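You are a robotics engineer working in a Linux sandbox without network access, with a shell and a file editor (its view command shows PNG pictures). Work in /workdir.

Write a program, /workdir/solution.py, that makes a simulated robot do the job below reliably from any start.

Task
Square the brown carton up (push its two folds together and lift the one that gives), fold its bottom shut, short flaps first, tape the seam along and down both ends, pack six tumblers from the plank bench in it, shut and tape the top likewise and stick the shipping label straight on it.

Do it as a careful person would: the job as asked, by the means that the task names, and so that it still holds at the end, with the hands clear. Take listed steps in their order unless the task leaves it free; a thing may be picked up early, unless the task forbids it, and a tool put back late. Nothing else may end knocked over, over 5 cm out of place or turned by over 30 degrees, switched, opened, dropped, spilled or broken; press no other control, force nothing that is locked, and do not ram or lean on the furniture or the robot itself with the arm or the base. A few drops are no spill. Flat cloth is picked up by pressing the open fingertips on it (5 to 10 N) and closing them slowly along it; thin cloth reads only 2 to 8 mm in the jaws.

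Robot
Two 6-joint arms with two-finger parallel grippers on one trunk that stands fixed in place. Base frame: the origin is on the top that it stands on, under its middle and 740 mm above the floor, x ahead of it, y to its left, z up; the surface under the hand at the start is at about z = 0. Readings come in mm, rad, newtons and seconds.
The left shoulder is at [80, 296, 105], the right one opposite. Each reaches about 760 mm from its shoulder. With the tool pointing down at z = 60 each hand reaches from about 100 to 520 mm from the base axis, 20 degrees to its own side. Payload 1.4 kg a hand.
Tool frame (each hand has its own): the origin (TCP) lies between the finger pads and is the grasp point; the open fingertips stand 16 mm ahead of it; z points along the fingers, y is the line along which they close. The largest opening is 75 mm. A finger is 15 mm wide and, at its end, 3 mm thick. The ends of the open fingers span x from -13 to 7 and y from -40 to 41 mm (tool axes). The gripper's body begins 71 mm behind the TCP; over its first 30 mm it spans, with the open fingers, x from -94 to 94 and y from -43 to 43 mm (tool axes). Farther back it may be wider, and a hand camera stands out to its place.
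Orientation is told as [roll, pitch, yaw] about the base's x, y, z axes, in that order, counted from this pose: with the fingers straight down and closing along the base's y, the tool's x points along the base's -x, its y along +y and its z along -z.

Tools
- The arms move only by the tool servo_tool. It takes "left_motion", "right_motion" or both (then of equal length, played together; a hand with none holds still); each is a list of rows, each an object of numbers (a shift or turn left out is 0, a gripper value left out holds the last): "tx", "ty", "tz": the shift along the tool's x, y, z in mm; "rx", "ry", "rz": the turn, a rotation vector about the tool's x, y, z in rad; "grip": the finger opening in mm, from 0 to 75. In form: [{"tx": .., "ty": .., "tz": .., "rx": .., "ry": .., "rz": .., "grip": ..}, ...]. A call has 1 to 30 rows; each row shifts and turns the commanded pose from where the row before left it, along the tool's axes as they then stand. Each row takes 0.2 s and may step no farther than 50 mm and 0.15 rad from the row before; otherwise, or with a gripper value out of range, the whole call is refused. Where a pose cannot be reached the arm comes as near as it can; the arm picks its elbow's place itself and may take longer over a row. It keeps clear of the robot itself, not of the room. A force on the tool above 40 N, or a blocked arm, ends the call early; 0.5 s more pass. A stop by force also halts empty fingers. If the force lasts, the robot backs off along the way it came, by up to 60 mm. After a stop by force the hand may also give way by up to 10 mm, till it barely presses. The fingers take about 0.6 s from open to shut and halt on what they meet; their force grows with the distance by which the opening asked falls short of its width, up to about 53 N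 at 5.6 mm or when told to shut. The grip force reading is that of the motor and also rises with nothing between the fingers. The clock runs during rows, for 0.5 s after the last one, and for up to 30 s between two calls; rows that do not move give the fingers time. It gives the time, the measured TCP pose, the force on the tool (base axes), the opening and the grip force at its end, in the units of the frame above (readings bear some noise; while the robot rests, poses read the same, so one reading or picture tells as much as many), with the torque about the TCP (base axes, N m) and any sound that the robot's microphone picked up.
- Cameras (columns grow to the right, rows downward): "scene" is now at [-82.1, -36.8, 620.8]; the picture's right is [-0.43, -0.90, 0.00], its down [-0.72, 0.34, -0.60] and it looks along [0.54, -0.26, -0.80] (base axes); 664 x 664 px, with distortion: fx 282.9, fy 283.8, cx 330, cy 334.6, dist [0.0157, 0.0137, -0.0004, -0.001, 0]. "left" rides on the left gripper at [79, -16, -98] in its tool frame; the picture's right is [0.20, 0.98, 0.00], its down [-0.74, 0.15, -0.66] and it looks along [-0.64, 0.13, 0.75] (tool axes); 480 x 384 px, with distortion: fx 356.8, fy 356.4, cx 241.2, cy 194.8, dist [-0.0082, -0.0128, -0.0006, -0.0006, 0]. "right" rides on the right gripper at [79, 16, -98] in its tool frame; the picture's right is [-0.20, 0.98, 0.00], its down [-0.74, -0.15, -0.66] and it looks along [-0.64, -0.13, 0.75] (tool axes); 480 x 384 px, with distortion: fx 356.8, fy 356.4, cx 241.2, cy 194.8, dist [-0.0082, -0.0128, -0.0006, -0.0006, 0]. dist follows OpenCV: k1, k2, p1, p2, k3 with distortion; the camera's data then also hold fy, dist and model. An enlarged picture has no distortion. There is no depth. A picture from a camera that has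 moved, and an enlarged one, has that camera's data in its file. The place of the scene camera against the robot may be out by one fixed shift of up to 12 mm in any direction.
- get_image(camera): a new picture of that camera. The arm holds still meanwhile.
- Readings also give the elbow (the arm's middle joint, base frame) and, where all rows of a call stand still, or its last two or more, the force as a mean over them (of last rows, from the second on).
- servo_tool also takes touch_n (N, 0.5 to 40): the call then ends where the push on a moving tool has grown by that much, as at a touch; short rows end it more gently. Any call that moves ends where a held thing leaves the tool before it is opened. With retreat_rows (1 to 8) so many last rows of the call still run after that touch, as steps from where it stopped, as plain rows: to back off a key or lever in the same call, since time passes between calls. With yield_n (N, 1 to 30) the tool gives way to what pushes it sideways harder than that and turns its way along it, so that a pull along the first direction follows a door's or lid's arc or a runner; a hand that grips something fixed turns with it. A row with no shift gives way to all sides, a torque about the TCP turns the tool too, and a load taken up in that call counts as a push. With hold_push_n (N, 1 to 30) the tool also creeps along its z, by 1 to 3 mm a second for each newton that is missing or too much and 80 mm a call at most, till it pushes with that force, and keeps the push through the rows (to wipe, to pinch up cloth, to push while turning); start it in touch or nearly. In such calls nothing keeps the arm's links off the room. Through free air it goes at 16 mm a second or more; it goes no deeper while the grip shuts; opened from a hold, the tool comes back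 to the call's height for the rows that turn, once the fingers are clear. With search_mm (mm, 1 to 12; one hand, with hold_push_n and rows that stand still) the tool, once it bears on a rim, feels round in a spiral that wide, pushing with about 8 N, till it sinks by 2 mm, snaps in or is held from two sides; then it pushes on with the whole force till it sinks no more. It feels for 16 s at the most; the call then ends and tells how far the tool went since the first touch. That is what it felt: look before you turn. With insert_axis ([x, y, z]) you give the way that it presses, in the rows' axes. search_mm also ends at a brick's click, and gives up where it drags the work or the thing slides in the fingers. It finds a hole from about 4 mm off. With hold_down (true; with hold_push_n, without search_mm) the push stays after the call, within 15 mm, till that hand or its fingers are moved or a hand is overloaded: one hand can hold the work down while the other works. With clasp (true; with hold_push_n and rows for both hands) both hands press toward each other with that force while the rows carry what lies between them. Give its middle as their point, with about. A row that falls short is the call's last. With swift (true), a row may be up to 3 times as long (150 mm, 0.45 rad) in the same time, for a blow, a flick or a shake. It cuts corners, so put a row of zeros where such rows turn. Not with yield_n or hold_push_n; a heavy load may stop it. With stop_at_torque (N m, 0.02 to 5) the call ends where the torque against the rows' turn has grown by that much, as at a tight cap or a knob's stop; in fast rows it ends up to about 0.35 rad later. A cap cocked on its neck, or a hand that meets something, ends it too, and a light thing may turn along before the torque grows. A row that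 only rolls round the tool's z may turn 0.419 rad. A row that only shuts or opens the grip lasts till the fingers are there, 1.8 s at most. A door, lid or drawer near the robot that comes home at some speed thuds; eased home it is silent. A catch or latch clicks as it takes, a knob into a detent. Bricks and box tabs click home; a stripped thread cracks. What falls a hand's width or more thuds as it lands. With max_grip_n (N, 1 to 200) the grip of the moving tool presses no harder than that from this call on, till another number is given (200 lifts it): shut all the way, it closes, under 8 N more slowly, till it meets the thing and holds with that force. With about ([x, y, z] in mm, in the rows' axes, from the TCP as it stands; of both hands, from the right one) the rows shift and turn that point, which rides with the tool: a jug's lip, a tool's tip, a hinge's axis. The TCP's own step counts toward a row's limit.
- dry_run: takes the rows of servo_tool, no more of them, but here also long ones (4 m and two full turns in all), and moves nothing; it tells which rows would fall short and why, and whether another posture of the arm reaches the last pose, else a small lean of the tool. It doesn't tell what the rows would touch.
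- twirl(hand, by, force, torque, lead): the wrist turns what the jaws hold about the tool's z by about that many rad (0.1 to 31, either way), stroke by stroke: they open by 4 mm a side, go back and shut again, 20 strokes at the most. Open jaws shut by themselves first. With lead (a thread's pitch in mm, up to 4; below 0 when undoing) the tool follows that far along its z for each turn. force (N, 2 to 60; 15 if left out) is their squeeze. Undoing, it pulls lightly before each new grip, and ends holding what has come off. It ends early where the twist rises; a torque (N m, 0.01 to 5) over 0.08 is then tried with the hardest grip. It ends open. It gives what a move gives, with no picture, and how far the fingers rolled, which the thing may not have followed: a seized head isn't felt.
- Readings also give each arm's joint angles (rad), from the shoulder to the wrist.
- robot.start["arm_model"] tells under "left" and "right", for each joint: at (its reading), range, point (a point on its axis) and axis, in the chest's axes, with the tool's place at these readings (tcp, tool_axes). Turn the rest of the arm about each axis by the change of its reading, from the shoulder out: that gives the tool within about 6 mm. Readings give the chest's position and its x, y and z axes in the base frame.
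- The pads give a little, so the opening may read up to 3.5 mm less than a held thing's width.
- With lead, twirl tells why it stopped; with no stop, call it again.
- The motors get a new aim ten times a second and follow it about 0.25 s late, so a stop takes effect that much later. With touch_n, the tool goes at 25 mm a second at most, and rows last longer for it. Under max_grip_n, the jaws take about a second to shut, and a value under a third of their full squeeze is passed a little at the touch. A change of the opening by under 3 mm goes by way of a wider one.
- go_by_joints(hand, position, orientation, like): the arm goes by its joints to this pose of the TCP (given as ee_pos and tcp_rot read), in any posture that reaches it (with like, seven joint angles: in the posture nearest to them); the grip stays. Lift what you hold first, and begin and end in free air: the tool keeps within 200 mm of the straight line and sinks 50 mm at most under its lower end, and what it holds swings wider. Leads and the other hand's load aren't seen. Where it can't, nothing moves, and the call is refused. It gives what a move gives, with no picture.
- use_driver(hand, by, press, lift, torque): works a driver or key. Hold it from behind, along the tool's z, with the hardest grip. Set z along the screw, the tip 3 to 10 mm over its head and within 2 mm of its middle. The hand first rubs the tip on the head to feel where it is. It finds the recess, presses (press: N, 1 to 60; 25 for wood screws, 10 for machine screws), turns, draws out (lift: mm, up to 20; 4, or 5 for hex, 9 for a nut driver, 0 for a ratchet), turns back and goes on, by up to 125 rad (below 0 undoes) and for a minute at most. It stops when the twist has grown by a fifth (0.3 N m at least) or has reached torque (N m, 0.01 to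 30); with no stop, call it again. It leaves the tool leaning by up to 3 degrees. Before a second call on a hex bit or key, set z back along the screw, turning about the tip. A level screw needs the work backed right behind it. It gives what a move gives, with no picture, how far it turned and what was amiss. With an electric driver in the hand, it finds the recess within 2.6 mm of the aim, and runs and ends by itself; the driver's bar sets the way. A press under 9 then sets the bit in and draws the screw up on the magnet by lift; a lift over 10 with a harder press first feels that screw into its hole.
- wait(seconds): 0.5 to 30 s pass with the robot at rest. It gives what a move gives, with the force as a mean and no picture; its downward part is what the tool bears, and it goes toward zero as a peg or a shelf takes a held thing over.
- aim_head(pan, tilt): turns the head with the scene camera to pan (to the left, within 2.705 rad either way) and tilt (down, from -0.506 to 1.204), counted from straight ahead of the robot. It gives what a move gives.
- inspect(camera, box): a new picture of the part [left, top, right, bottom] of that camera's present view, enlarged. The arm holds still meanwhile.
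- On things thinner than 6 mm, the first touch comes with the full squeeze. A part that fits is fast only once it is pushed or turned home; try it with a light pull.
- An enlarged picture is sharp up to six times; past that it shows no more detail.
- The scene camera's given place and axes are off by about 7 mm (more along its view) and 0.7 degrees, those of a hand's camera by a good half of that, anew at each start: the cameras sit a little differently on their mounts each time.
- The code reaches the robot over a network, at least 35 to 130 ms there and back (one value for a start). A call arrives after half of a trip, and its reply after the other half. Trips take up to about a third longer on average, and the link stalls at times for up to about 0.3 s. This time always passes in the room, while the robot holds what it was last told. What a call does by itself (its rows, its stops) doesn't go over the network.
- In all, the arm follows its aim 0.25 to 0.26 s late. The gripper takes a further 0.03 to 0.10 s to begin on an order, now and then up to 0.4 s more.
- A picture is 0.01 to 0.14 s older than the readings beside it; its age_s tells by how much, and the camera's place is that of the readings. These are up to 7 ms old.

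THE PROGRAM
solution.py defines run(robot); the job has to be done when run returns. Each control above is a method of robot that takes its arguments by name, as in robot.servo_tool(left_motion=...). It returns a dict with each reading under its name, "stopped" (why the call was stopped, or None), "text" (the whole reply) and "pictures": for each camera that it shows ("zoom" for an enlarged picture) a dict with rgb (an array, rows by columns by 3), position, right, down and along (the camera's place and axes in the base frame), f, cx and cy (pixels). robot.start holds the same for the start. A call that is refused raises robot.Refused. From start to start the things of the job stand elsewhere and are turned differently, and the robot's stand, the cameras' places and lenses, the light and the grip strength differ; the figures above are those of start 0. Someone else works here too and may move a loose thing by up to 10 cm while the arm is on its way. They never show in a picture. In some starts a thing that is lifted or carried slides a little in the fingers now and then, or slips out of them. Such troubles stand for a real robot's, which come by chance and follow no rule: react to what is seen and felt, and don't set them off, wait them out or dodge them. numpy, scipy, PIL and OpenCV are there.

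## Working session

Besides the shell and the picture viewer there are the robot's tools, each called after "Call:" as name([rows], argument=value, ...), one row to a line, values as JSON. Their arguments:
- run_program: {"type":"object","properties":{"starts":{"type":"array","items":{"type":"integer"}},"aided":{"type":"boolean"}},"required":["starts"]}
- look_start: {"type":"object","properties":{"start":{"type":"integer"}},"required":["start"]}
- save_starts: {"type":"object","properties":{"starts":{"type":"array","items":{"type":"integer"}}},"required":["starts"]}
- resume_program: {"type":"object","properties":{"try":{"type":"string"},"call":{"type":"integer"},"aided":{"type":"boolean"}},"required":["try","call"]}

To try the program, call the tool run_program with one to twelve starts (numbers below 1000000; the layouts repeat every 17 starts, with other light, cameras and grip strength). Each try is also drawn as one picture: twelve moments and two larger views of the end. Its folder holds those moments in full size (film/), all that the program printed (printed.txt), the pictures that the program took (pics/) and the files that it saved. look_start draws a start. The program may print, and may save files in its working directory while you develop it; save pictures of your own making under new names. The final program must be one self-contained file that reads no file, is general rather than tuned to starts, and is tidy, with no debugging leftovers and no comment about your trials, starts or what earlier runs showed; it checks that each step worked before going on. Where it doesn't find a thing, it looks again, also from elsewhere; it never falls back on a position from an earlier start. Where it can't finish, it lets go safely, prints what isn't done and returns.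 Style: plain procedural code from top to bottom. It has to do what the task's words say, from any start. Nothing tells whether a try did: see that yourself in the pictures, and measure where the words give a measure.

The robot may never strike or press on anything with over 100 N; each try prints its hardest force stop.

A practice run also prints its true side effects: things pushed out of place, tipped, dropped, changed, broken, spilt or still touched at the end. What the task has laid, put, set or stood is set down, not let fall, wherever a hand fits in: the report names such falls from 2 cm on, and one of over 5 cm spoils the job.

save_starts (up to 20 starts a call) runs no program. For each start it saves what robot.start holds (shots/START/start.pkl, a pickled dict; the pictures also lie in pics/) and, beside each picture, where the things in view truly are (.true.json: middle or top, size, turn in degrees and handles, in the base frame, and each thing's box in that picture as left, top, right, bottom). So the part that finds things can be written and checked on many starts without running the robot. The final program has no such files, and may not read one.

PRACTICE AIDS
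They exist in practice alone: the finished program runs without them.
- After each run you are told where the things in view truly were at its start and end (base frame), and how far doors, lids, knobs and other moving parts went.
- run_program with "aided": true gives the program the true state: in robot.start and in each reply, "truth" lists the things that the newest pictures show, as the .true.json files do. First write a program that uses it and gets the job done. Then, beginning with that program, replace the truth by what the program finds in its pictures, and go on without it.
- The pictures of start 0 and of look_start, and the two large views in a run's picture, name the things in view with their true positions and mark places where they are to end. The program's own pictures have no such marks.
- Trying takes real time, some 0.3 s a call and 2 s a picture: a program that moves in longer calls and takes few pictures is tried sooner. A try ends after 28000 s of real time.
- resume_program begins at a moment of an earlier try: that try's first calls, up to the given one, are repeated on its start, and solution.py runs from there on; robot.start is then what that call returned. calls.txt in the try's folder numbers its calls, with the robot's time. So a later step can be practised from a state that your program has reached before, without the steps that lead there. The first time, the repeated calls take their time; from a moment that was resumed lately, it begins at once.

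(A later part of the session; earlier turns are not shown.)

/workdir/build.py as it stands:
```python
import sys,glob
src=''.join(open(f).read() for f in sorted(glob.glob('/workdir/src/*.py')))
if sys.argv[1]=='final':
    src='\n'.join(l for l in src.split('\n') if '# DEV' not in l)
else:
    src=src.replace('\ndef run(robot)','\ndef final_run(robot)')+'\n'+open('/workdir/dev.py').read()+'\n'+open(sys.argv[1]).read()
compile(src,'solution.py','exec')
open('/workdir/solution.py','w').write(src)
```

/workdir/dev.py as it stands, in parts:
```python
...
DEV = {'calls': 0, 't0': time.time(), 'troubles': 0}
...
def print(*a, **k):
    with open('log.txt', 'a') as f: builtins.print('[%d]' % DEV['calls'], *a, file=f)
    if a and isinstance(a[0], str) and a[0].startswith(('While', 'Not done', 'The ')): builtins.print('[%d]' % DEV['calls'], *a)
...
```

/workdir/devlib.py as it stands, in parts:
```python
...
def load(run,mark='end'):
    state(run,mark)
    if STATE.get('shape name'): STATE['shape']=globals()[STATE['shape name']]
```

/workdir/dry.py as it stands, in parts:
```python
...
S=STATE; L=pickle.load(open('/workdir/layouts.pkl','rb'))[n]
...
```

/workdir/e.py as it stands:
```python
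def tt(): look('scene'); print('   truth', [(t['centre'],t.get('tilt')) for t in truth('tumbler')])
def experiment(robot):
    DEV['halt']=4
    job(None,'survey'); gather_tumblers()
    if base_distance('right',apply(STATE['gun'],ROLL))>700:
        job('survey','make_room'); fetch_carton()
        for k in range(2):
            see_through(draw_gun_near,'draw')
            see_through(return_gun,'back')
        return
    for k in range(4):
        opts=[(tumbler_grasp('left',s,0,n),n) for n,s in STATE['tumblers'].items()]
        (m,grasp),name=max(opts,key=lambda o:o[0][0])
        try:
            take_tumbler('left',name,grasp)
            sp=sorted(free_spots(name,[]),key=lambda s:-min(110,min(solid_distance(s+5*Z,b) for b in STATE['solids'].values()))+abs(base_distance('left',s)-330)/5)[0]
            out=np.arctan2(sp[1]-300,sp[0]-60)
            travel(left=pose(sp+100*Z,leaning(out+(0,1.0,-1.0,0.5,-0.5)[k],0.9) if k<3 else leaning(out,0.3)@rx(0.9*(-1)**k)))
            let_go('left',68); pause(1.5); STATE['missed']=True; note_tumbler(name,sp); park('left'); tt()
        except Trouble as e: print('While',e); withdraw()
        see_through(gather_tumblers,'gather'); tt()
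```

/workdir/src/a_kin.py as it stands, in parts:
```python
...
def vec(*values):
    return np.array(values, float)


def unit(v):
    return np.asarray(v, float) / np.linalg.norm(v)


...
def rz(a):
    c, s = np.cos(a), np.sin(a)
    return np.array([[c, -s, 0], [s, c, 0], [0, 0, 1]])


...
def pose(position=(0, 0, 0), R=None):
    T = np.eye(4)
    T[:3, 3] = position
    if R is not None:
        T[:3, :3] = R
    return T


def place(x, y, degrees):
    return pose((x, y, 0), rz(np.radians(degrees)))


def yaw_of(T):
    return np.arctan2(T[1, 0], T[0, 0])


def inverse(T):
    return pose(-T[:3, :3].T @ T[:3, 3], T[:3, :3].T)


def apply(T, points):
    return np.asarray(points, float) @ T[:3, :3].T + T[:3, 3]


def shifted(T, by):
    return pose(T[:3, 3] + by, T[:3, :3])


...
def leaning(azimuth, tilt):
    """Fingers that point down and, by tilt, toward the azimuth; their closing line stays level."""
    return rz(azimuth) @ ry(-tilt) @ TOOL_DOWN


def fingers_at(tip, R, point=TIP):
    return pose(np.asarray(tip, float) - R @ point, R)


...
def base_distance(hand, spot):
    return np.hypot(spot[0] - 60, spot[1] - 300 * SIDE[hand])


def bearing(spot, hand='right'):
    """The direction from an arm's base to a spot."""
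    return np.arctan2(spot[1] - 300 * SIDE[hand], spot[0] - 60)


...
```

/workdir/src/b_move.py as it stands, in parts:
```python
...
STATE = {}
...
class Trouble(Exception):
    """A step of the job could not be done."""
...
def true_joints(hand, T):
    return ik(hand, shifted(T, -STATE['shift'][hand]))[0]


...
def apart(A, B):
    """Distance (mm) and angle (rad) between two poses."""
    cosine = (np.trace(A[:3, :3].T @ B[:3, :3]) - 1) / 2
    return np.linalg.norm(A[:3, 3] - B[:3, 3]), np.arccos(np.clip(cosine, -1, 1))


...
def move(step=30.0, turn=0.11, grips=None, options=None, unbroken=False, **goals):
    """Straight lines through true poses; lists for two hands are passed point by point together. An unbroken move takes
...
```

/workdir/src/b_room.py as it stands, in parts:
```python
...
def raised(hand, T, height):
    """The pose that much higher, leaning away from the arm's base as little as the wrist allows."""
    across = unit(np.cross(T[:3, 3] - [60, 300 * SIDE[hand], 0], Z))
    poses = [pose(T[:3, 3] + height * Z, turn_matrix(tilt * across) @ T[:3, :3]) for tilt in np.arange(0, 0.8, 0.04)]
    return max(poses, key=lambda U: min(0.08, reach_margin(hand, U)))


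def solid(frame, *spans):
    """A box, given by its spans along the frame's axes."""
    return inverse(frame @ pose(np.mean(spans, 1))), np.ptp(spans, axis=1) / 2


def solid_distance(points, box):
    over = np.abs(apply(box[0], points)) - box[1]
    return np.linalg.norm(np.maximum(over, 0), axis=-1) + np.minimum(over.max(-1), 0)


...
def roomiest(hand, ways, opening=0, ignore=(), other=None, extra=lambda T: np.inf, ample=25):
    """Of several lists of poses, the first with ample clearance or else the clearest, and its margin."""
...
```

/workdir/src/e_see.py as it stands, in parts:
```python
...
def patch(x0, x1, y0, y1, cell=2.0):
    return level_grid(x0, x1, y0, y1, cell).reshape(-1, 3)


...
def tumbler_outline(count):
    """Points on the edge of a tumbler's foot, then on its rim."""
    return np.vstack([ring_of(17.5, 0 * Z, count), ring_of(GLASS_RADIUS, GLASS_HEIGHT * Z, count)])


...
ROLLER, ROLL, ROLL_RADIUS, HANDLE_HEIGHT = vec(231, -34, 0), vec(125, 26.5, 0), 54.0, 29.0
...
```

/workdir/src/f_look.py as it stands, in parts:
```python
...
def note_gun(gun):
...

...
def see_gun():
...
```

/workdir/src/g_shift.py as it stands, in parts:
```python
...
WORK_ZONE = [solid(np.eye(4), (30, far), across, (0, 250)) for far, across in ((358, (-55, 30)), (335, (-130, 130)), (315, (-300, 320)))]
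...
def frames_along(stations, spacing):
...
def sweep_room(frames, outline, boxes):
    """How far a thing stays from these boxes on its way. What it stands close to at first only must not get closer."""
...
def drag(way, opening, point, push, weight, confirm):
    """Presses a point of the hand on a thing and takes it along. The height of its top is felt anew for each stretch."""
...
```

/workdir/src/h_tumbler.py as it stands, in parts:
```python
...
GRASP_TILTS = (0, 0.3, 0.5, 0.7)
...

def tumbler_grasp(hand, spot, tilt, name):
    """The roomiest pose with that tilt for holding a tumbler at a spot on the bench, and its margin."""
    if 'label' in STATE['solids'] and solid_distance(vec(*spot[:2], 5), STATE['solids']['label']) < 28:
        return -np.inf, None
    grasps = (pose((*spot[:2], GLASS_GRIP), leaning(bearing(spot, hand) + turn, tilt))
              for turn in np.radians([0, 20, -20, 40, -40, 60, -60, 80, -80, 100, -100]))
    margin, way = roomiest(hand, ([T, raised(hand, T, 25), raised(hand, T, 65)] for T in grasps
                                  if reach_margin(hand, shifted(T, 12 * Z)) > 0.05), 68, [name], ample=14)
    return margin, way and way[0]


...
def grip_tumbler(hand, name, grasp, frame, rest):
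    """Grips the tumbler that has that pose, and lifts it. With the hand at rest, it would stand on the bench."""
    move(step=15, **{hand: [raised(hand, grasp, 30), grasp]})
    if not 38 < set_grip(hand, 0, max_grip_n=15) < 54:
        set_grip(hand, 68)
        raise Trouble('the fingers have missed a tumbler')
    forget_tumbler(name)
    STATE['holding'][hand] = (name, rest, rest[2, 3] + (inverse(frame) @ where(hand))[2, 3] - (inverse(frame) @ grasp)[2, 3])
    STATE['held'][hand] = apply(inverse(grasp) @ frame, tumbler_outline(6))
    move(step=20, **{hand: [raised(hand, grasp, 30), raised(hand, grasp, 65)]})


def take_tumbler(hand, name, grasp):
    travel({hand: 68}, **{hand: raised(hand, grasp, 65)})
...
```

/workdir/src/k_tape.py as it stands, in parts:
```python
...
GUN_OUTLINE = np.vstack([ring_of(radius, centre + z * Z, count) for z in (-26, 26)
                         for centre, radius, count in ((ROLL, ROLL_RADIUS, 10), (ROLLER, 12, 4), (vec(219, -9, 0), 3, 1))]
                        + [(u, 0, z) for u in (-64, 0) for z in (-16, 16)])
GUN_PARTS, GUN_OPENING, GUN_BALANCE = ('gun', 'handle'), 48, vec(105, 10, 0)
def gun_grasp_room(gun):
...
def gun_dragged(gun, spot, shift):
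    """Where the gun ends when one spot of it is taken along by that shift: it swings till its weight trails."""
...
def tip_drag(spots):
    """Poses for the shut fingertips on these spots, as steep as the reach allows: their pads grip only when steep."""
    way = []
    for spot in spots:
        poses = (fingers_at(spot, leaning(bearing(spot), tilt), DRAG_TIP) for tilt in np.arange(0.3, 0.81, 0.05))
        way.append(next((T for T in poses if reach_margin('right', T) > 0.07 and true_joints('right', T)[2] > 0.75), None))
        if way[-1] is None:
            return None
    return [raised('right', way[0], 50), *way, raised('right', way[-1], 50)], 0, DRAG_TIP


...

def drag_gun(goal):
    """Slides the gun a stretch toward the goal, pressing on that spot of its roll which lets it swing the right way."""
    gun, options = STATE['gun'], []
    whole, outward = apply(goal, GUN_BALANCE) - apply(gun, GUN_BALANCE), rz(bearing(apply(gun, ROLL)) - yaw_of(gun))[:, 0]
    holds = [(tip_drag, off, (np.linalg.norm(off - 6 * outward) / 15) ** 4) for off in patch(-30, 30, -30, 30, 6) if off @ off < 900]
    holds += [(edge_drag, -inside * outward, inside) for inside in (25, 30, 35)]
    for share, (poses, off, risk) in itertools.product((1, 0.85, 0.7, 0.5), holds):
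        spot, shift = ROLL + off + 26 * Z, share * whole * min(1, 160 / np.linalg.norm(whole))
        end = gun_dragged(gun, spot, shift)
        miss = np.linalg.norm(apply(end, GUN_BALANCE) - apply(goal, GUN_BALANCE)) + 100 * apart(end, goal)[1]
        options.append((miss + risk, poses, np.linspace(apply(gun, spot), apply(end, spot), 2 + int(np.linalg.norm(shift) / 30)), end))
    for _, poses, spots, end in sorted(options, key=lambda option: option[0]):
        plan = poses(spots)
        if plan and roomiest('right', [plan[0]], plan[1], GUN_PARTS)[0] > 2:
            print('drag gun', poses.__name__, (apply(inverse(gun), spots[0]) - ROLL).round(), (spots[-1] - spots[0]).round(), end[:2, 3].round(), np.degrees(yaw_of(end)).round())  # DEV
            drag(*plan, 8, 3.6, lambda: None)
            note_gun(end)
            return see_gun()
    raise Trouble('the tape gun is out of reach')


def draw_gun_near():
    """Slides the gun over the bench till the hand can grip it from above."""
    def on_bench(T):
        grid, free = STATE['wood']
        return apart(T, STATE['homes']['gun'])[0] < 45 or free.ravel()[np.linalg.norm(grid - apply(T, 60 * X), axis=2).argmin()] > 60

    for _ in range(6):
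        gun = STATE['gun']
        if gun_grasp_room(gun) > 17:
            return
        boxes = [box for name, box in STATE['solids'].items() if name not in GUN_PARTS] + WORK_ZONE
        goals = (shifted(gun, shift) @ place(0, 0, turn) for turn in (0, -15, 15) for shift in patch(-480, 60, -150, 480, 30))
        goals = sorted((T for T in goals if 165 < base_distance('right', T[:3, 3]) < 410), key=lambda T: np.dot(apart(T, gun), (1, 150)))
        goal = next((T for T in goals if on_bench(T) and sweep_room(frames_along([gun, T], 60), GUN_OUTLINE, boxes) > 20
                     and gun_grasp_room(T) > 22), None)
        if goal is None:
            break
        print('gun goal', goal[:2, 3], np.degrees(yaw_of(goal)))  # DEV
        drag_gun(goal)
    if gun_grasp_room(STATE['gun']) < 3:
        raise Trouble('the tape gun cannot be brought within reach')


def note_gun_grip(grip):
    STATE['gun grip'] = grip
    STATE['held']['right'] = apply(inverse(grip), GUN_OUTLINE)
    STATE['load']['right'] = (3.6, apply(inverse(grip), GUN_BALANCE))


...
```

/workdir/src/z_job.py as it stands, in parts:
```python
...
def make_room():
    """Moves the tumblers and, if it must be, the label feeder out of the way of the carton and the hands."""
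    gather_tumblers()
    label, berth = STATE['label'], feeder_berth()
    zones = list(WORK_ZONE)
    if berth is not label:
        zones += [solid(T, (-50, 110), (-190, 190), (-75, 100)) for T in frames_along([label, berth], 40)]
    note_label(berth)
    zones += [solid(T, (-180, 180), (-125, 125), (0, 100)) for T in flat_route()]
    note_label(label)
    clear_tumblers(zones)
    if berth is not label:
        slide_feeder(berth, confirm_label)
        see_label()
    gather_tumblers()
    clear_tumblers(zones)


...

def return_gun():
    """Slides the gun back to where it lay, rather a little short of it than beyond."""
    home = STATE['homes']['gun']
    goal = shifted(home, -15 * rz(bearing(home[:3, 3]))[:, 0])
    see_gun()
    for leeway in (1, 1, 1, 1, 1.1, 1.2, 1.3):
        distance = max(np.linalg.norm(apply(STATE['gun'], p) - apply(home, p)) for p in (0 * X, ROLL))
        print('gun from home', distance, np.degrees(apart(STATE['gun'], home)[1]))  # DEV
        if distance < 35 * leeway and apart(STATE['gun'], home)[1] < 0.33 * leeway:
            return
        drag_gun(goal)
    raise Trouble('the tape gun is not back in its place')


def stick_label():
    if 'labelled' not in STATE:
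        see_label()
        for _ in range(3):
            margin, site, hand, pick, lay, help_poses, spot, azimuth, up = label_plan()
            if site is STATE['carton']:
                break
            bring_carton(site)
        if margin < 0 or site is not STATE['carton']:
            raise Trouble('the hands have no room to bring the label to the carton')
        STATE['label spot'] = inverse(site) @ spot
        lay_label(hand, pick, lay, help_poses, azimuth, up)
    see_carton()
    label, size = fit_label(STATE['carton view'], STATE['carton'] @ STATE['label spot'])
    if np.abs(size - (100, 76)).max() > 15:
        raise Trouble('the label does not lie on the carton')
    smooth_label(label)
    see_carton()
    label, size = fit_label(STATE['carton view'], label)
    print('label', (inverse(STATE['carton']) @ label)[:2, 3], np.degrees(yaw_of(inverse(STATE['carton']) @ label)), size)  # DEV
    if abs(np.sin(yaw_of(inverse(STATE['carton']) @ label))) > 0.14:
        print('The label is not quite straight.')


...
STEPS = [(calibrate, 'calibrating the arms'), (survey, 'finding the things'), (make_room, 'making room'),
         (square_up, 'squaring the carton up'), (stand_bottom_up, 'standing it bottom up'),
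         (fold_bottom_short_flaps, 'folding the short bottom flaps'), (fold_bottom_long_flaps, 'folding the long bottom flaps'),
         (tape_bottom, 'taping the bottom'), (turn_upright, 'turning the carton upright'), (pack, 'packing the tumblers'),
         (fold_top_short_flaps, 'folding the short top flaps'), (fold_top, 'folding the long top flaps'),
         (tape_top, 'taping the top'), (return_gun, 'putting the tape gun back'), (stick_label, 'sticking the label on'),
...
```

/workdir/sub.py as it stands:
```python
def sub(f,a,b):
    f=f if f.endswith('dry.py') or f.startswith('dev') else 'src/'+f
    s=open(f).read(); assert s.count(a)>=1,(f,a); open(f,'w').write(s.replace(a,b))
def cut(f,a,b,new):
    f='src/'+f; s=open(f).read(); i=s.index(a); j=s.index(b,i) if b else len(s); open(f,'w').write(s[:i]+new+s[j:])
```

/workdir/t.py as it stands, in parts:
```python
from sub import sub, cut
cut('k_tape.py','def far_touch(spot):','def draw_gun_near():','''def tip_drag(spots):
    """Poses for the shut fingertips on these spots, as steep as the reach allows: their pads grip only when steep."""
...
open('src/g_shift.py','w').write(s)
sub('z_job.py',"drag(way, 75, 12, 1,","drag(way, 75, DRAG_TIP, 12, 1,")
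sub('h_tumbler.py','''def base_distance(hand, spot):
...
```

View /workdir/runs/087_start7/pics/000_scene.png

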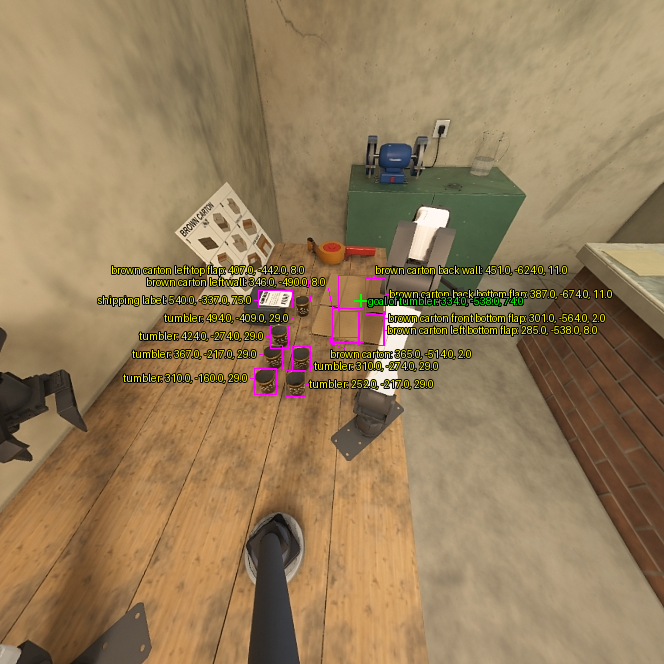

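```bash
cd /workdir && grep -h -E "drag|^\[[0-9]+\] gun" runs/085_start0/log.txt | cut -c1-170 | head -24; python3 - <<'E'
from sub import sub, cut
cut('k_tape.py','def drag_gun(goal):','def draw_gun_near','''def drag_gun(goal):
    """Slides the gun a stretch toward the goal, pressing on that spot of its roll which lets it swing the right way.
    Tells whether there was a way to get it closer."""
    def miss(T):
        return np.linalg.norm(apply(T, GUN_BALANCE) - apply(goal, GUN_BALANCE)) + 150 * apart(T, goal)[1]

    gun, options = STATE['gun'], []
    outward = rz(bearing(apply(gun, ROLL)) - yaw_of(gun))
    holds = [(tip_drag, off, (np.linalg.norm(off - 6 * X) / 15) ** 4) for off in patch(-30, 30, -30, 30, 6) if off @ off < 900]
    holds += [(edge_drag, off, 15 + (np.linalg.norm(off) / 20) ** 4) for off in patch(-36, -12, -30, 30, 6) if 24 < np.linalg.norm(off + 30 * X * -1) - 28 and off @ off < 1600]
    for length, (poses, off, risk) in itertools.product((160, 130, 100, 70, 40), holds):
        spot = ROLL + outward @ off + 26 * Z
        shift = apply(goal, spot) - apply(gun, spot)
        shift *= min(1, length / np.linalg.norm(shift))
        end = gun_dragged(gun, spot, shift)
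        if miss(end) < miss(gun) - 12:
            options.append((miss(end) + risk, poses, np.linspace(apply(gun, spot), apply(end, spot), 2 + int(np.linalg.norm(shift) / 30)), end))
    for _, poses, spots, end in sorted(options, key=lambda option: option[0]):
        plan = poses(spots)
        if plan and roomiest('right', [plan[0]], plan[1], GUN_PARTS)[0] > 2:
            print('drag gun', poses.__name__, (apply(inverse(gun), spots[0]) - ROLL).round(), (spots[-1] - spots[0]).round(), end[:2, 3].round(), np.degrees(yaw_of(end)).round())  # DEV
            drag(*plan, 8, 3.6, lambda: None)
            note_gun(end)
            see_gun()
            return True
    return False


''')
sub('k_tape.py',"if 24 < np.linalg.norm(off + 30 * X * -1) - 28 and off @ off < 1600]","\n              if np.linalg.norm(off - 30 * X) > ROLL_RADIUS - 2 and off @ off < 1600]")
sub('k_tape.py',"true_joints('right', T)[2] > 0.75), None))","true_joints('right', T)[2] > 0.62), None))")
sub('k_tape.py',"""        if goal is None:
            break
        print('gun goal', goal[:2, 3], np.degrees(yaw_of(goal)))  # DEV
        drag_gun(goal)
""","""        print('gun goal', goal if goal is None else (goal[:2, 3], np.degrees(yaw_of(goal))))  # DEV
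        if goal is None or not drag_gun(goal):
            break
""")
sub('k_tape.py',"for turn in (0, -15, 15) for shift","for turn in (0, -15, 15, -30, 30) for shift")
sub('k_tape.py',"    for _ in range(6):\n        gun = STATE['gun']\n        if gun_grasp_room","    for _ in range(8):\n        gun = STATE['gun']\n        if gun_grasp_room")
cut('z_job.py','def return_gun():','def stick_label','''def return_gun():
    """Slides the gun back to where it lay, rather a little short of it than beyond."""
    def back(leeway):
        distance = max(np.linalg.norm(apply(STATE['gun'], p) - apply(home, p)) for p in (0 * X, ROLL))
        print('gun from home', distance, np.degrees(apart(STATE['gun'], home)[1]))  # DEV
        return distance < 35 * leeway and apart(STATE['gun'], home)[1] < 0.35 * leeway

    home = STATE['homes']['gun']
    see_gun()
    for _ in range(7):
        if back(1) or not drag_gun(shifted(home, -15 * rz(bearing(home[:3, 3]))[:, 0])):
            break
    if not back(1.4):
        print('The tape gun lies a little short of its old place.')


''')
E
sed -i 's/-30, 30, 6) $/-30, 30, 6)/' src/k_tape.py; grep -n "edge_drag, off" -A1 src/k_tape.py; grep -n "def patch" -A5 src/*.py
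LAST=return_gun HIDE='^(carry|relocate|palm|pull|berth|slide|   tight|drag [0-9])|== (make|square|stand|fold|turn|pack)' ./dd 7 12 0 4
```

```text
[62] gun [ 584.76 -709.88] 44.7 0.51 [ 636. -634.] []
[135] drag 470 42 margin 14.444017407479969
[139]    drag -8.0 [ 3.  2. -8.]
[140]    drag -8.0 [ 7.  1. -8.]
[141]    drag -8.0 [ 9.  0. -8.]
[142]    drag -8.0 [ 9. -2. -7.]
[143]    drag -7.0 [ 6. -0. -6.]
[146] drag 21 13 margin 18
[150]    drag -5.0 [ 5.  8. -7.]
[177] gun [ 584.45 -709.29] 44.5 0.51 [ 636. -633.] []
[177] gun goal [ 314.45 -619.29] 29.54574282759315
[177] drag gun [-29.  -5.  26.] [-154.   43.    0.] [ 427. -665.] 43.0
[180]    drag -10.0 [ -3.   3. -16.]
[181]    drag -10.0 [-52.  27. -59.]
[185] gun [ 525.38 -695.12] 37.4 0.62 [ 586. -626.] []
[185] gun goal [ 285.38 -635.12] 37.354437089996225
[185] drag gun [-16. -20.  26.] [-155.   39.    0.] [ 372. -658.] 38.0
[188]    drag -10.0 [ -7.   3. -13.]
[189]    drag -10.0 [ -5.   2. -10.]
[193] gun [ 371.75 -654.64] 30.4 0.85 [ 440. -594.] []
69:    holds += [(edge_drag, off, 15 + (np.linalg.norm(off) / 20) ** 4) for off in patch(-36, -12, -30, 30, 6)
70-              if np.linalg.norm(off - 30 * X) > ROLL_RADIUS - 2 and off @ off < 1600]
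src/e_see.py:33:def patch(x0, x1, y0, y1, cell=2.0):
src/e_see.py-34-    return level_grid(x0, x1, y0, y1, cell).reshape(-1, 3)
src/e_see.py-35-
src/e_see.py-36-
src/e_see.py-37-def disc(inner, outer, centre=(0, 0, 0)):
src/e_see.py-38-    points = patch(-outer, outer, -outer, outer, 1.0)
##### 7
route 22.0 19
route 22.0 19
   span -19 [33. 85.]
   at 100 [164. 133.]
   at 135 [239.  94.]
clasp left 17 0.3 [37. 37. 30.]
clasp right 15 0.4 [37. 37. 22.]
turn by flap 42.7 right
gun goal (array([ 357.6 , -581.75]), np.float64(45.58054832433749))
drag gun edge_drag [-22.  20.  26.] [-120.  106.    0.] [ 507. -715.] 45.0
   slid off
gun goal (array([ 327.12, -595.12]), np.float64(45.09276285280042))
drag gun tip_drag [-22. -12.  26.] [-133.   89.    0.] [ 373. -625.] 44.0
   slid off
== tape_bottom cpu 10 sim 154 
clasp left 34 0.3 [30. 37. 37.]
clasp right 18 0.7 [37. 37. 37.]
clasp left 31 0.3 [30. 37. 37.]
clasp right 26 0.5 [37. 37. 30.]
long flap right 24.0
long flap left 25
== tape_top cpu 4 sim 114 
gun from home 321.8 1.4
drag gun tip_drag [-21. -12.  26.] [127. -97.   0.] [ 501. -724.] 45.0
   slid off
gun from home 160.1 0.5
drag gun edge_drag [-23.  19.  26.] [115. -88.   0.] [ 612. -810.] 43.0
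   slid off
gun from home 20.0 2.7
gun from home 20.0 2.7
== return_gun cpu 3 sim 36 
##### 12
route 21.9 17
route 21.9 17
   span -19 [33. 85.]
   at 100 [164. 133.]
   at 135 [239.  94.]
clasp left 17 0.3 [37. 37. 30.]
clasp right 15 0.4 [37. 37. 22.]
turn by flap 42.7 right
gun goal (array([ 345.96, -577.07]), np.float64(32.552962984770794))
drag gun edge_drag [-29.   6.  26.] [-126.   98.    0.] [ 488. -687.] 31.0
   slid off
gun goal (array([ 337.88, -597.38]), np.float64(31.241441978905993))
drag gun tip_drag [-18. -17.  26.] [-137.   82.    0.] [ 353. -608.] 33.0
   slid off
== tape_bottom cpu 6 sim 156 
clasp left 34 0.3 [30. 37. 37.]
clasp right 18 0.7 [37. 37. 37.]
clasp left 31 0.3 [30. 37. 37.]
clasp right 26 0.5 [37. 37. 30.]
long flap right 24.0
long flap left 25
== tape_top cpu 3 sim 116 
gun from home 319.5 0.4
drag gun tip_drag [-21. -11.  26.] [133. -89.   0.] [ 484. -695.] 32.0
   slid off
gun from home 160.7 0.7
drag gun edge_drag [-30.   5.  26.] [120. -81.   0.] [ 604. -776.] 32.0
   slid off
gun from home 16.3 0.7
gun from home 16.3 0.7
== return_gun cpu 1 sim 35 
##### 0
route 21.0 15
route 21.0 15
   span -19 [33. 85.]
   at 100 [164. 133.]
   at 135 [239.  94.]
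clasp left 17 0.3 [37. 37. 30.]
clasp right 15 0.4 [37. 37. 22.]
turn by flap 42.7 right
gun goal (array([ 287.55, -621.42]), np.float64(29.366351690733296))
drag gun edge_drag [-28.   9.  26.] [-154.   42.    0.] [ 442. -673.] 49.0
   slid off
gun goal (array([ 321.58, -612.94]), np.float64(34.44377864585578))
drag gun tip_drag [-22. -16.  26.] [-100.   42.    0.] [ 340. -630.] 48.0
   slid off
== tape_bottom cpu 7 sim 151 drag.r.tumbler 3=-16 take_gun.r.tumbler 3=2 put_gun_down.r.tumbler 3=2
clasp left 34 0.3 [30. 37. 37.]
clasp right 18 0.7 [37. 37. 37.]
clasp left 31 0.3 [30. 37. 37.]
clasp right 26 0.5 [37. 37. 30.]
TROUBLE pack no hand can get at a tumbler ['pack', 'pack_next']
{}
##### 4
route 22.0 17
TROUBLE make_room a tumbler cannot be moved out of the way ['make_room', 'clear_tumblers']
{}
```

```bash
cd /workdir && cat /tmp/dry_4.txt | cut -c1-200; grep -E "relocate|pull|TROUBLE" /tmp/dry_0.txt; python3 -c "
import pickle,numpy as np
np.set_printoptions(precision=0,suppress=True)
L=pickle.load(open('layouts.pkl','rb'))
for n in (0,4,14,16):
    l=L[n]; print(n,np.array(l['tumblers'])[:,:2].tolist(), l['label'][:3,3], np.degrees(np.arctan2(l['label'][1,0],l['label'][0,0])).round(), l['flat'][:2,3])
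"; grep -E "tumblers|relocate|pull|While" runs/086_start4/log.txt | cut -c1-200
```

```text
route 22.0 17
relocate right 0 [ 400. -140.]
relocate right 0 [400. -40.]
relocate left 0 [380.  60.]
relocate right 0 [ 480. -100.]
relocate left 0 [360. 160.]
TROUBLE make_room a tumbler cannot be moved out of the way ['make_room', 'clear_tumblers']
{}
relocate right 0 [ 460. -360.]
relocate right 0 [400.  40.]
relocate left 0 [380. 140.]
relocate right 0 [ 500. -440.]
relocate left 0 [360. 240.]
TROUBLE pack no hand can get at a tumbler ['pack', 'pack_next']
0 [[315.0, -142.0], [351.0, -256.0], [171.0, -127.0], [250.0, -197.0], [475.0, -276.0], [272.0, -50.0]] [ 414. -134.   75.] 50.0 [ 292. -485.]
4 [[239.0, -89.0], [400.0, -301.0], [239.0, -204.0], [354.0, -204.0], [296.0, -146.0], [182.0, -146.0]] [ 469. -267.   75.] 45.0 [ 392. -512.]
14 [[296.0, -146.0], [239.0, -89.0], [354.0, -204.0], [296.0, -261.0], [239.0, -204.0], [182.0, -146.0]] [ 469. -267.   75.] 45.0 [ 392. -512.]
16 [[296.0, -261.0], [296.0, -146.0], [239.0, -89.0], [182.0, -146.0], [239.0, -204.0], [354.0, -204.0]] [ 469. -267.   75.] 45.0 [ 392. -512.]
[65] tumblers [[237.0, -203.0], [179.0, -145.0], [236.0, -88.0], [294.0, -146.0], [350.0, -204.0], [397.0, -301.0]] []
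[82] tumblers [[376.0, 214.0], [237.0, -203.0], [236.0, -88.0], [350.0, -204.0], [294.0, -146.0], [397.0, -301.0]] ['tumbler 0']
[84] While gather: a fallen tumbler is not where it was
[84]  ['gather_tumblers', 'stand_up']
[100] tumblers [[376.0, 214.0], [237.0, -203.0], [236.0, -88.0], [350.0, -204.0], [294.0, -146.0], [397.0, -301.0]] ['tumbler 0']
[102] While gather: a fallen tumbler is not where it was
[102]  ['gather_tumblers', 'stand_up']
[118] tumblers [[376.0, 214.0], [237.0, -203.0], [236.0, -88.0], [350.0, -204.0], [294.0, -146.0], [397.0, -301.0]] ['tumbler 0']
[120] While gather: a fallen tumbler is not where it was
[120]  ['gather_tumblers', 'stand_up']
[136] tumblers [[376.0, 214.0], [237.0, -203.0], [236.0, -88.0], [294.0, -146.0], [350.0, -204.0], [397.0, -301.0]] ['tumbler 0']
[138] While gather: a fallen tumbler is not where it was
[138]  ['gather_tumblers', 'stand_up']
[160] tumblers [[137.0, -50.0], [376.0, 214.0], [237.0, -203.0], [294.0, -146.0], [350.0, -204.0], [397.0, -301.0]] ['tumbler 0', 'tumbler 1']
[176] tumblers [[155.0, -93.0], [376.0, 214.0], [237.0, -203.0], [294.0, -146.0], [350.0, -204.0], [397.0, -301.0]] ['tumbler 0', 'tumbler 1']
[192] tumblers [[376.0, 214.0], [237.0, -203.0], [294.0, -146.0], [350.0, -204.0], [397.0, -301.0], [174.0, -79.0]] ['tumbler 0']
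[194] While gather: a fallen tumbler is not where it was
[194]  ['gather_tumblers', 'stand_up']
[210] tumblers [[376.0, 214.0], [237.0, -203.0], [294.0, -146.0], [350.0, -204.0], [397.0, -301.0], [174.0, -79.0]] ['tumbler 0']
[212] While gather: a fallen tumbler is not where it was
[212]  ['gather_tumblers', 'stand_up']
[228] tumblers [[376.0, 214.0], [237.0, -203.0], [294.0, -146.0], [350.0, -204.0], [397.0, -301.0], [174.0, -79.0]] ['tumbler 0']
[230] While gather: a fallen tumbler is not where it was
[230]  ['gather_tumblers', 'stand_up']
[246] tumblers [[377.0, 218.0], [237.0, -203.0], [294.0, -146.0], [350.0, -204.0], [397.0, -301.0], [174.0, -79.0]] ['tumbler 0']
[248] While gather: a fallen tumbler is not where it was
[248]  ['gather_tumblers', 'stand_up']
[271] tumblers [[376.0, 214.0], [76.0, 10.0], [237.0, -203.0], [294.0, -146.0], [350.0, -204.0], [397.0, -301.0]] ['tumbler 0', 'tumbler 1']
[273] While gather: a fallen tumbler is not where it was
[273]  ['gather_tumblers', 'stand_up']
```

```bash
cd /workdir && cat > t.py <<'E'
import sys
sys.argv=['dry.py','4','make_room']
src=open('/workdir/dry.py').read().split("for step,words in STEPS[2:]")[0]
exec(src)
try: make_room()
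except Trouble as e: print(e)
print(S['tumblers'])
name='tumbler 1'; spot=S['tumblers'][name]
print(solid_distance(vec(*spot[:2],5),S['solids']['label']), {n:round(float(solid_distance(spot+5*Z,b))) for n,b in S['solids'].items()})
boxes=[b for o,b in S['solids'].items() if o!=name]
for far in (40,70):
  for hd in range(0,360,30):
    heading=np.radians(hd); shift=far*rz(heading)[:,0]; o=[]
    for turn in (np.pi/2,-np.pi/2):
        fork = fingers_at(spot + 22 * unit(shift) + 56 * Z, leaning(heading + turn, 0), vec(-5, 0, 0)); hand='right'
        way = [raised(hand, fork, 60), shifted(fork, 20 * Z), fork, shifted(fork, shift), shifted(fork, shift + 20 * Z)]
        o.append(round(roomiest(hand,[way],20,[name])[0]))
    print(far,hd,o,round(sweep_room(frames_along([pose(spot), pose(spot + shift)], 20), tumbler_outline(12), boxes)), max(tumbler_grasp('right', spot + shift, tilt, name)[0] for tilt in GRASP_TILTS[:2]))
E
python3 t.py 2>&1 | tail -28
```

```text
relocate left 0 [360. 160.]
a tumbler cannot be moved out of the way
{'tumbler 1': array([ 400., -301.,    0.]), 'tumbler 3': array([ 400., -140.,    0.]), 'tumbler 4': array([400., -40.,   0.]), 'tumbler 0': array([380.,  60.,   0.]), 'tumbler 2': array([ 480., -100.,    0.]), 'tumbler 5': array([360., 160.,   0.])}
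22.8319984622144 {'wall': 466, 'leaflet': 207, 'feeder': 47, 'label': 23, 'carton': 39, 'gun': 348, 'handle': 451, 'tumbler 1': -5, 'tumbler 3': 138, 'tumbler 4': 238, 'tumbler 0': 338, 'tumbler 2': 187, 'tumbler 5': 438}
40 0 [-12, -14] -5 -inf
40 30 [-24, -28] -15 -inf
40 60 [-74, -16] -15 -inf
40 90 [-131, -6] -5 -inf
40 120 [-98, -6] 13 11.334750820566654
40 150 [-32, -1] 14 14
40 180 [18, 13] -1 14
40 210 [24, -33] -1 14
40 240 [20, -99] -1 14
40 270 [5, -131] -1 14
40 300 [-5, -73] 12 10.190468977887262
40 330 [-6, -2] 12 -inf
70 0 [-12, -21] -17 -inf
70 30 [-35, -35] -17 -inf
70 60 [-74, -14] -17 -inf
70 90 [-131, -6] -9 -1.3267454299689234
70 120 [-108, -6] 13 14
70 150 [-38, -1] 13 14
70 180 [18, 13] -1 14
70 210 [24, -39] -1 14
70 240 [20, -109] -1 14
70 270 [5, -131] -1 14
70 300 [-5, -73] 4 14
70 330 [-6, 1] 5 -inf
```

```bash
cd /workdir && python3 - <<'E'
from sub import sub, cut
cut('k_tape.py','def draw_gun_near():','def note_gun_grip','''def gun_berth():
    """The nearest place where the hand can grip the gun from above, and to which it has a free way."""
    def on_bench(T):
        grid, free = STATE['wood']
        return apart(T, STATE['homes']['gun'])[0] < 45 or free.ravel()[np.linalg.norm(grid - apply(T, 60 * X), axis=2).argmin()] > 60

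    gun = STATE['gun']
    if gun_grasp_room(gun) > 17:
        return gun
    boxes = [box for name, box in STATE['solids'].items() if name not in GUN_PARTS] + WORK_ZONE
    goals = (shifted(gun, shift) @ place(0, 0, turn) for turn in (0, -15, 15, -30, 30) for shift in patch(-480, 60, -150, 480, 30))
    goals = sorted((T for T in goals if 165 < base_distance('right', T[:3, 3]) < 410), key=lambda T: np.dot(apart(T, gun), (1, 150)))
    return next((T for T in goals if on_bench(T) and sweep_room(frames_along([gun, T], 60), GUN_OUTLINE, boxes) > 20
                 and gun_grasp_room(T) > 22), gun)


def gun_lane():
    """The part of the bench that the gun will be slid over, once the carton and the tumblers are gone from it."""
    solids = STATE['solids']
    STATE['solids'] = {name: box for name, box in solids.items() if name != 'carton' and name not in STATE['tumblers']}
    berth = gun_berth()
    STATE['solids'] = solids
    return [solid(T, (-64, 250), (-50, 100), (0, 100)) for T in frames_along([STATE['gun'], berth], 60) if berth is not STATE['gun']]


def draw_gun_near():
    """Slides the gun over the bench till the hand can grip it from above."""
    for _ in range(8):
        berth = gun_berth()
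        print('gun goal', berth[:2, 3], np.degrees(yaw_of(berth)))  # DEV
        if berth is STATE['gun'] or not drag_gun(berth):
            break
    if gun_grasp_room(STATE['gun']) < 3:
        raise Trouble('the tape gun cannot be brought within reach')


''')
sub('k_tape.py',"""    for _, poses, spots, end in sorted(options, key=lambda option: option[0]):
        plan = poses(spots)
        if plan and roomiest('right', [plan[0]], plan[1], GUN_PARTS)[0] > 2:
""","""    boxes = [box for name, box in STATE['solids'].items() if name not in GUN_PARTS]
    for _, poses, spots, end in sorted(options, key=lambda option: option[0]):
        plan = poses(spots)
        if (plan and roomiest('right', [plan[0]], plan[1], GUN_PARTS)[0] > 2
                and sweep_room(frames_along([gun, end], 60), GUN_OUTLINE, boxes) > 10):
""")
sub('z_job.py',"zones = list(WORK_ZONE)\n","zones = WORK_ZONE + gun_lane()\n")
cut('h_tumbler.py',"    if 'label' in STATE['solids'] and","    grasps = (pose((*spot","""    if np.linalg.norm(from_under_label(spot)) > 20:
        return -np.inf, None
""")
sub('h_tumbler.py','''def tumbler_grasp(hand''','''def from_under_label(spot):
    """The shift that takes a tumbler at that spot out from under the label, which overhangs its feeder."""
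    if 'label' not in STATE['solids']:
        return 0 * Z
    shifts = (far * rz(heading)[:, 0] for far in (0, 6, 12, 18, 100) for heading in np.arange(12) * np.pi / 6)
    return next(shift for shift in shifts if solid_distance(vec(*spot[:2], 5) + shift, STATE['solids']['label']) > 32)


def tumbler_grasp(hand''')
sub('h_tumbler.py',"""    move(step=20, **{hand: [raised(hand, grasp, 30), raised(hand, grasp, 65)]})


def take_tumbler""","""    out = shifted(grasp, from_under_label(frame[:3, 3]))
    move(step=20, **{hand: [raised(hand, out, up) for up in (6, 30, 65)]})


def take_tumbler""")
E
LAST=pack HIDE='^(carry|palm|berth|slide|   tight|drag [0-9]|route|   span|   at|clasp|turn by|   slid|long)|== (square|stand|fold|turn)' ./dd 0 4 7 12 3 6 14 16
```

```text
##### 0
relocate right 0 [ 540. -360.]
relocate right 0 [400.  40.]
relocate left 0 [380. 140.]
relocate left 0.5 [460. 180.]
relocate left 0.3 [500.  20.]
== make_room cpu 5 sim 91 grip_tumbler.r.label=6 grip_tumbler.r.feeder=8
gun goal [ 347.55 -591.42] 44.4
drag gun edge_drag [-28.   9.  26.] [-143.   72.    0.] [ 445. -640.] 45.0
gun goal [ 355.06 -580.16] 44.7
drag gun tip_drag [-21. -13.  26.] [-90.  60.   0.] [ 355. -580.] 45.0
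gun goal [ 354.79 -579.95] 44.6
== tape_bottom cpu 8 sim 151 
relocate left 0.3 [360.  20.]
== pack cpu 7 sim 188 
##### 4
relocate right 0.7 [ 420. -140.]
relocate right 0 [400. -40.]
relocate right 0 [380.  60.]
relocate left 0 [360. 160.]
relocate right 0 [ 500. -100.]
relocate left 0 [460. 120.]
== make_room cpu 6 sim 112 grip_tumbler.r.label=7
gun goal [ 376.23 -542.44] 45.1
drag gun tip_drag [-16.  15.  26.] [-104.  121.    0.] [ 455. -632.] 46.0
gun goal [ 364.75 -572.11] 46.5
drag gun tip_drag [-21. -13.  26.] [-90.  60.   0.] [ 364. -572.] 46.0
gun goal [ 364.29 -571.77] 46.2
== tape_bottom cpu 9 sim 150 
== pack cpu 6 sim 166 
##### 7
relocate right 0 [ 480. -200.]
relocate right 0 [ 420. -120.]
relocate right 0 [400. -20.]
relocate left 0.3 [380.  80.]
relocate right 0.3 [ 520. -120.]
relocate left 0.5 [460. 120.]
== make_room cpu 5 sim 108 
gun goal [ 357.6  -581.75] 45.6
drag gun edge_drag [-22.  20.  26.] [-120.  106.    0.] [ 507. -715.] 45.0
gun goal [ 327.12 -595.12] 45.1
drag gun tip_drag [-22. -12.  26.] [-133.   89.    0.] [ 373. -625.] 44.0
gun goal [ 372.71 -625.4 ] 44.2
== tape_bottom cpu 10 sim 154 
relocate right 0.3 [380.  20.]
== pack cpu 5 sim 184 
##### 12
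relocate right 0 [400. -80.]
relocate right 0 [400.  20.]
relocate right 0.5 [440. 100.]
relocate left 0.5 [360. 160.]
== make_room cpu 3 sim 69 
gun goal [ 345.96 -577.07] 32.6
drag gun edge_drag [-29.   6.  26.] [-126.   98.    0.] [ 488. -687.] 31.0
gun goal [ 337.88 -597.38] 31.2
drag gun tip_drag [-18. -17.  26.] [-137.   82.    0.] [ 353. -608.] 33.0
gun goal [ 352.57 -607.54] 32.9
== tape_bottom cpu 10 sim 156 
== pack cpu 5 sim 166 
##### 3
relocate right 0 [ 540. -320.]
relocate right 0.7 [400. -20.]
relocate left 0.3 [380.  80.]
relocate left 0.3 [360. 180.]
relocate left 0 [460. 140.]
relocate right 0.3 [500. -60.]
== make_room cpu 7 sim 105 take_tumbler.r.label=5 grip_tumbler.r.label=4
gun goal [ 370.43 -559.3 ] 45.5
drag gun tip_drag [-19.   1.  26.] [-113.  113.    0.] [ 379. -567.] 46.0
gun goal [ 378.71 -566.97] 46.3
== tape_bottom cpu 9 sim 132 
relocate right 0.3 [380. -40.]
== pack cpu 6 sim 180 grip_tumbler.r.leaflet=4
##### 6
relocate right 0.5 [440. 100.]
relocate left 0 [360. 160.]
relocate left 0.3 [440. 200.]
relocate left 0.5 [520.  20.]
relocate left 0 [360. 260.]
relocate left 0.7 [520. 140.]
== make_room cpu 10 sim 123 
gun goal [ 382.99 -544.51] 40.4
drag gun tip_drag [-18. -17.  26.] [-152.   51.    0.] [ 414. -556.] 42.0
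gun goal [ 413.57 -556.19] 42.1
== tape_bottom cpu 10 sim 133 
relocate left 0 [160. 100.]
relocate right 0.5 [ 480. -260.]
relocate left 0.7 [160. 100.]
== pack cpu 17 sim 230 
##### 14
relocate right 0 [ 400. -140.]
relocate right 0 [400. -40.]
relocate right 0 [ 480. -100.]
relocate left 0 [380.  60.]
relocate left 0.5 [360. 160.]
relocate left 0 [460. 120.]
== make_room cpu 8 sim 95 
gun goal [ 382.75 -539.82] 45.4
drag gun tip_drag [-16.  15.  26.] [-104.  121.    0.] [ 461. -629.] 47.0
gun goal [ 370.94 -539.34] 46.6
drag gun tip_drag [-19.   0.  26.] [-90.  90.   0.] [ 372. -540.] 47.0
gun goal [ 371.67 -539.74] 47.1
== tape_bottom cpu 11 sim 149 
== pack cpu 6 sim 166 
##### 16
relocate right 0 [ 400. -140.]
relocate right 0 [400. -40.]
relocate right 0 [ 480. -100.]
relocate left 0 [380.  60.]
relocate left 0.5 [360. 160.]
relocate left 0 [460. 120.]
== make_room cpu 7 sim 95 
gun goal [ 342.79 -596.11] 44.4
drag gun tip_drag [-20.   7.  26.] [-130.   93.    0.] [ 428. -656.] 48.0
gun goal [ 368.33 -565.92] 47.8
drag gun tip_drag [-18.  -4.  26.] [-60.  90.   0.] [ 368. -565.] 47.0
gun goal [ 367.55 -565.46] 47.3
== tape_bottom cpu 11 sim 149 
== pack cpu 7 sim 166 
```

```bash
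cd /workdir && sed -i 's/>700:/>600:/' e.py && python3 build.py e.py
```

```text
(no output)
```

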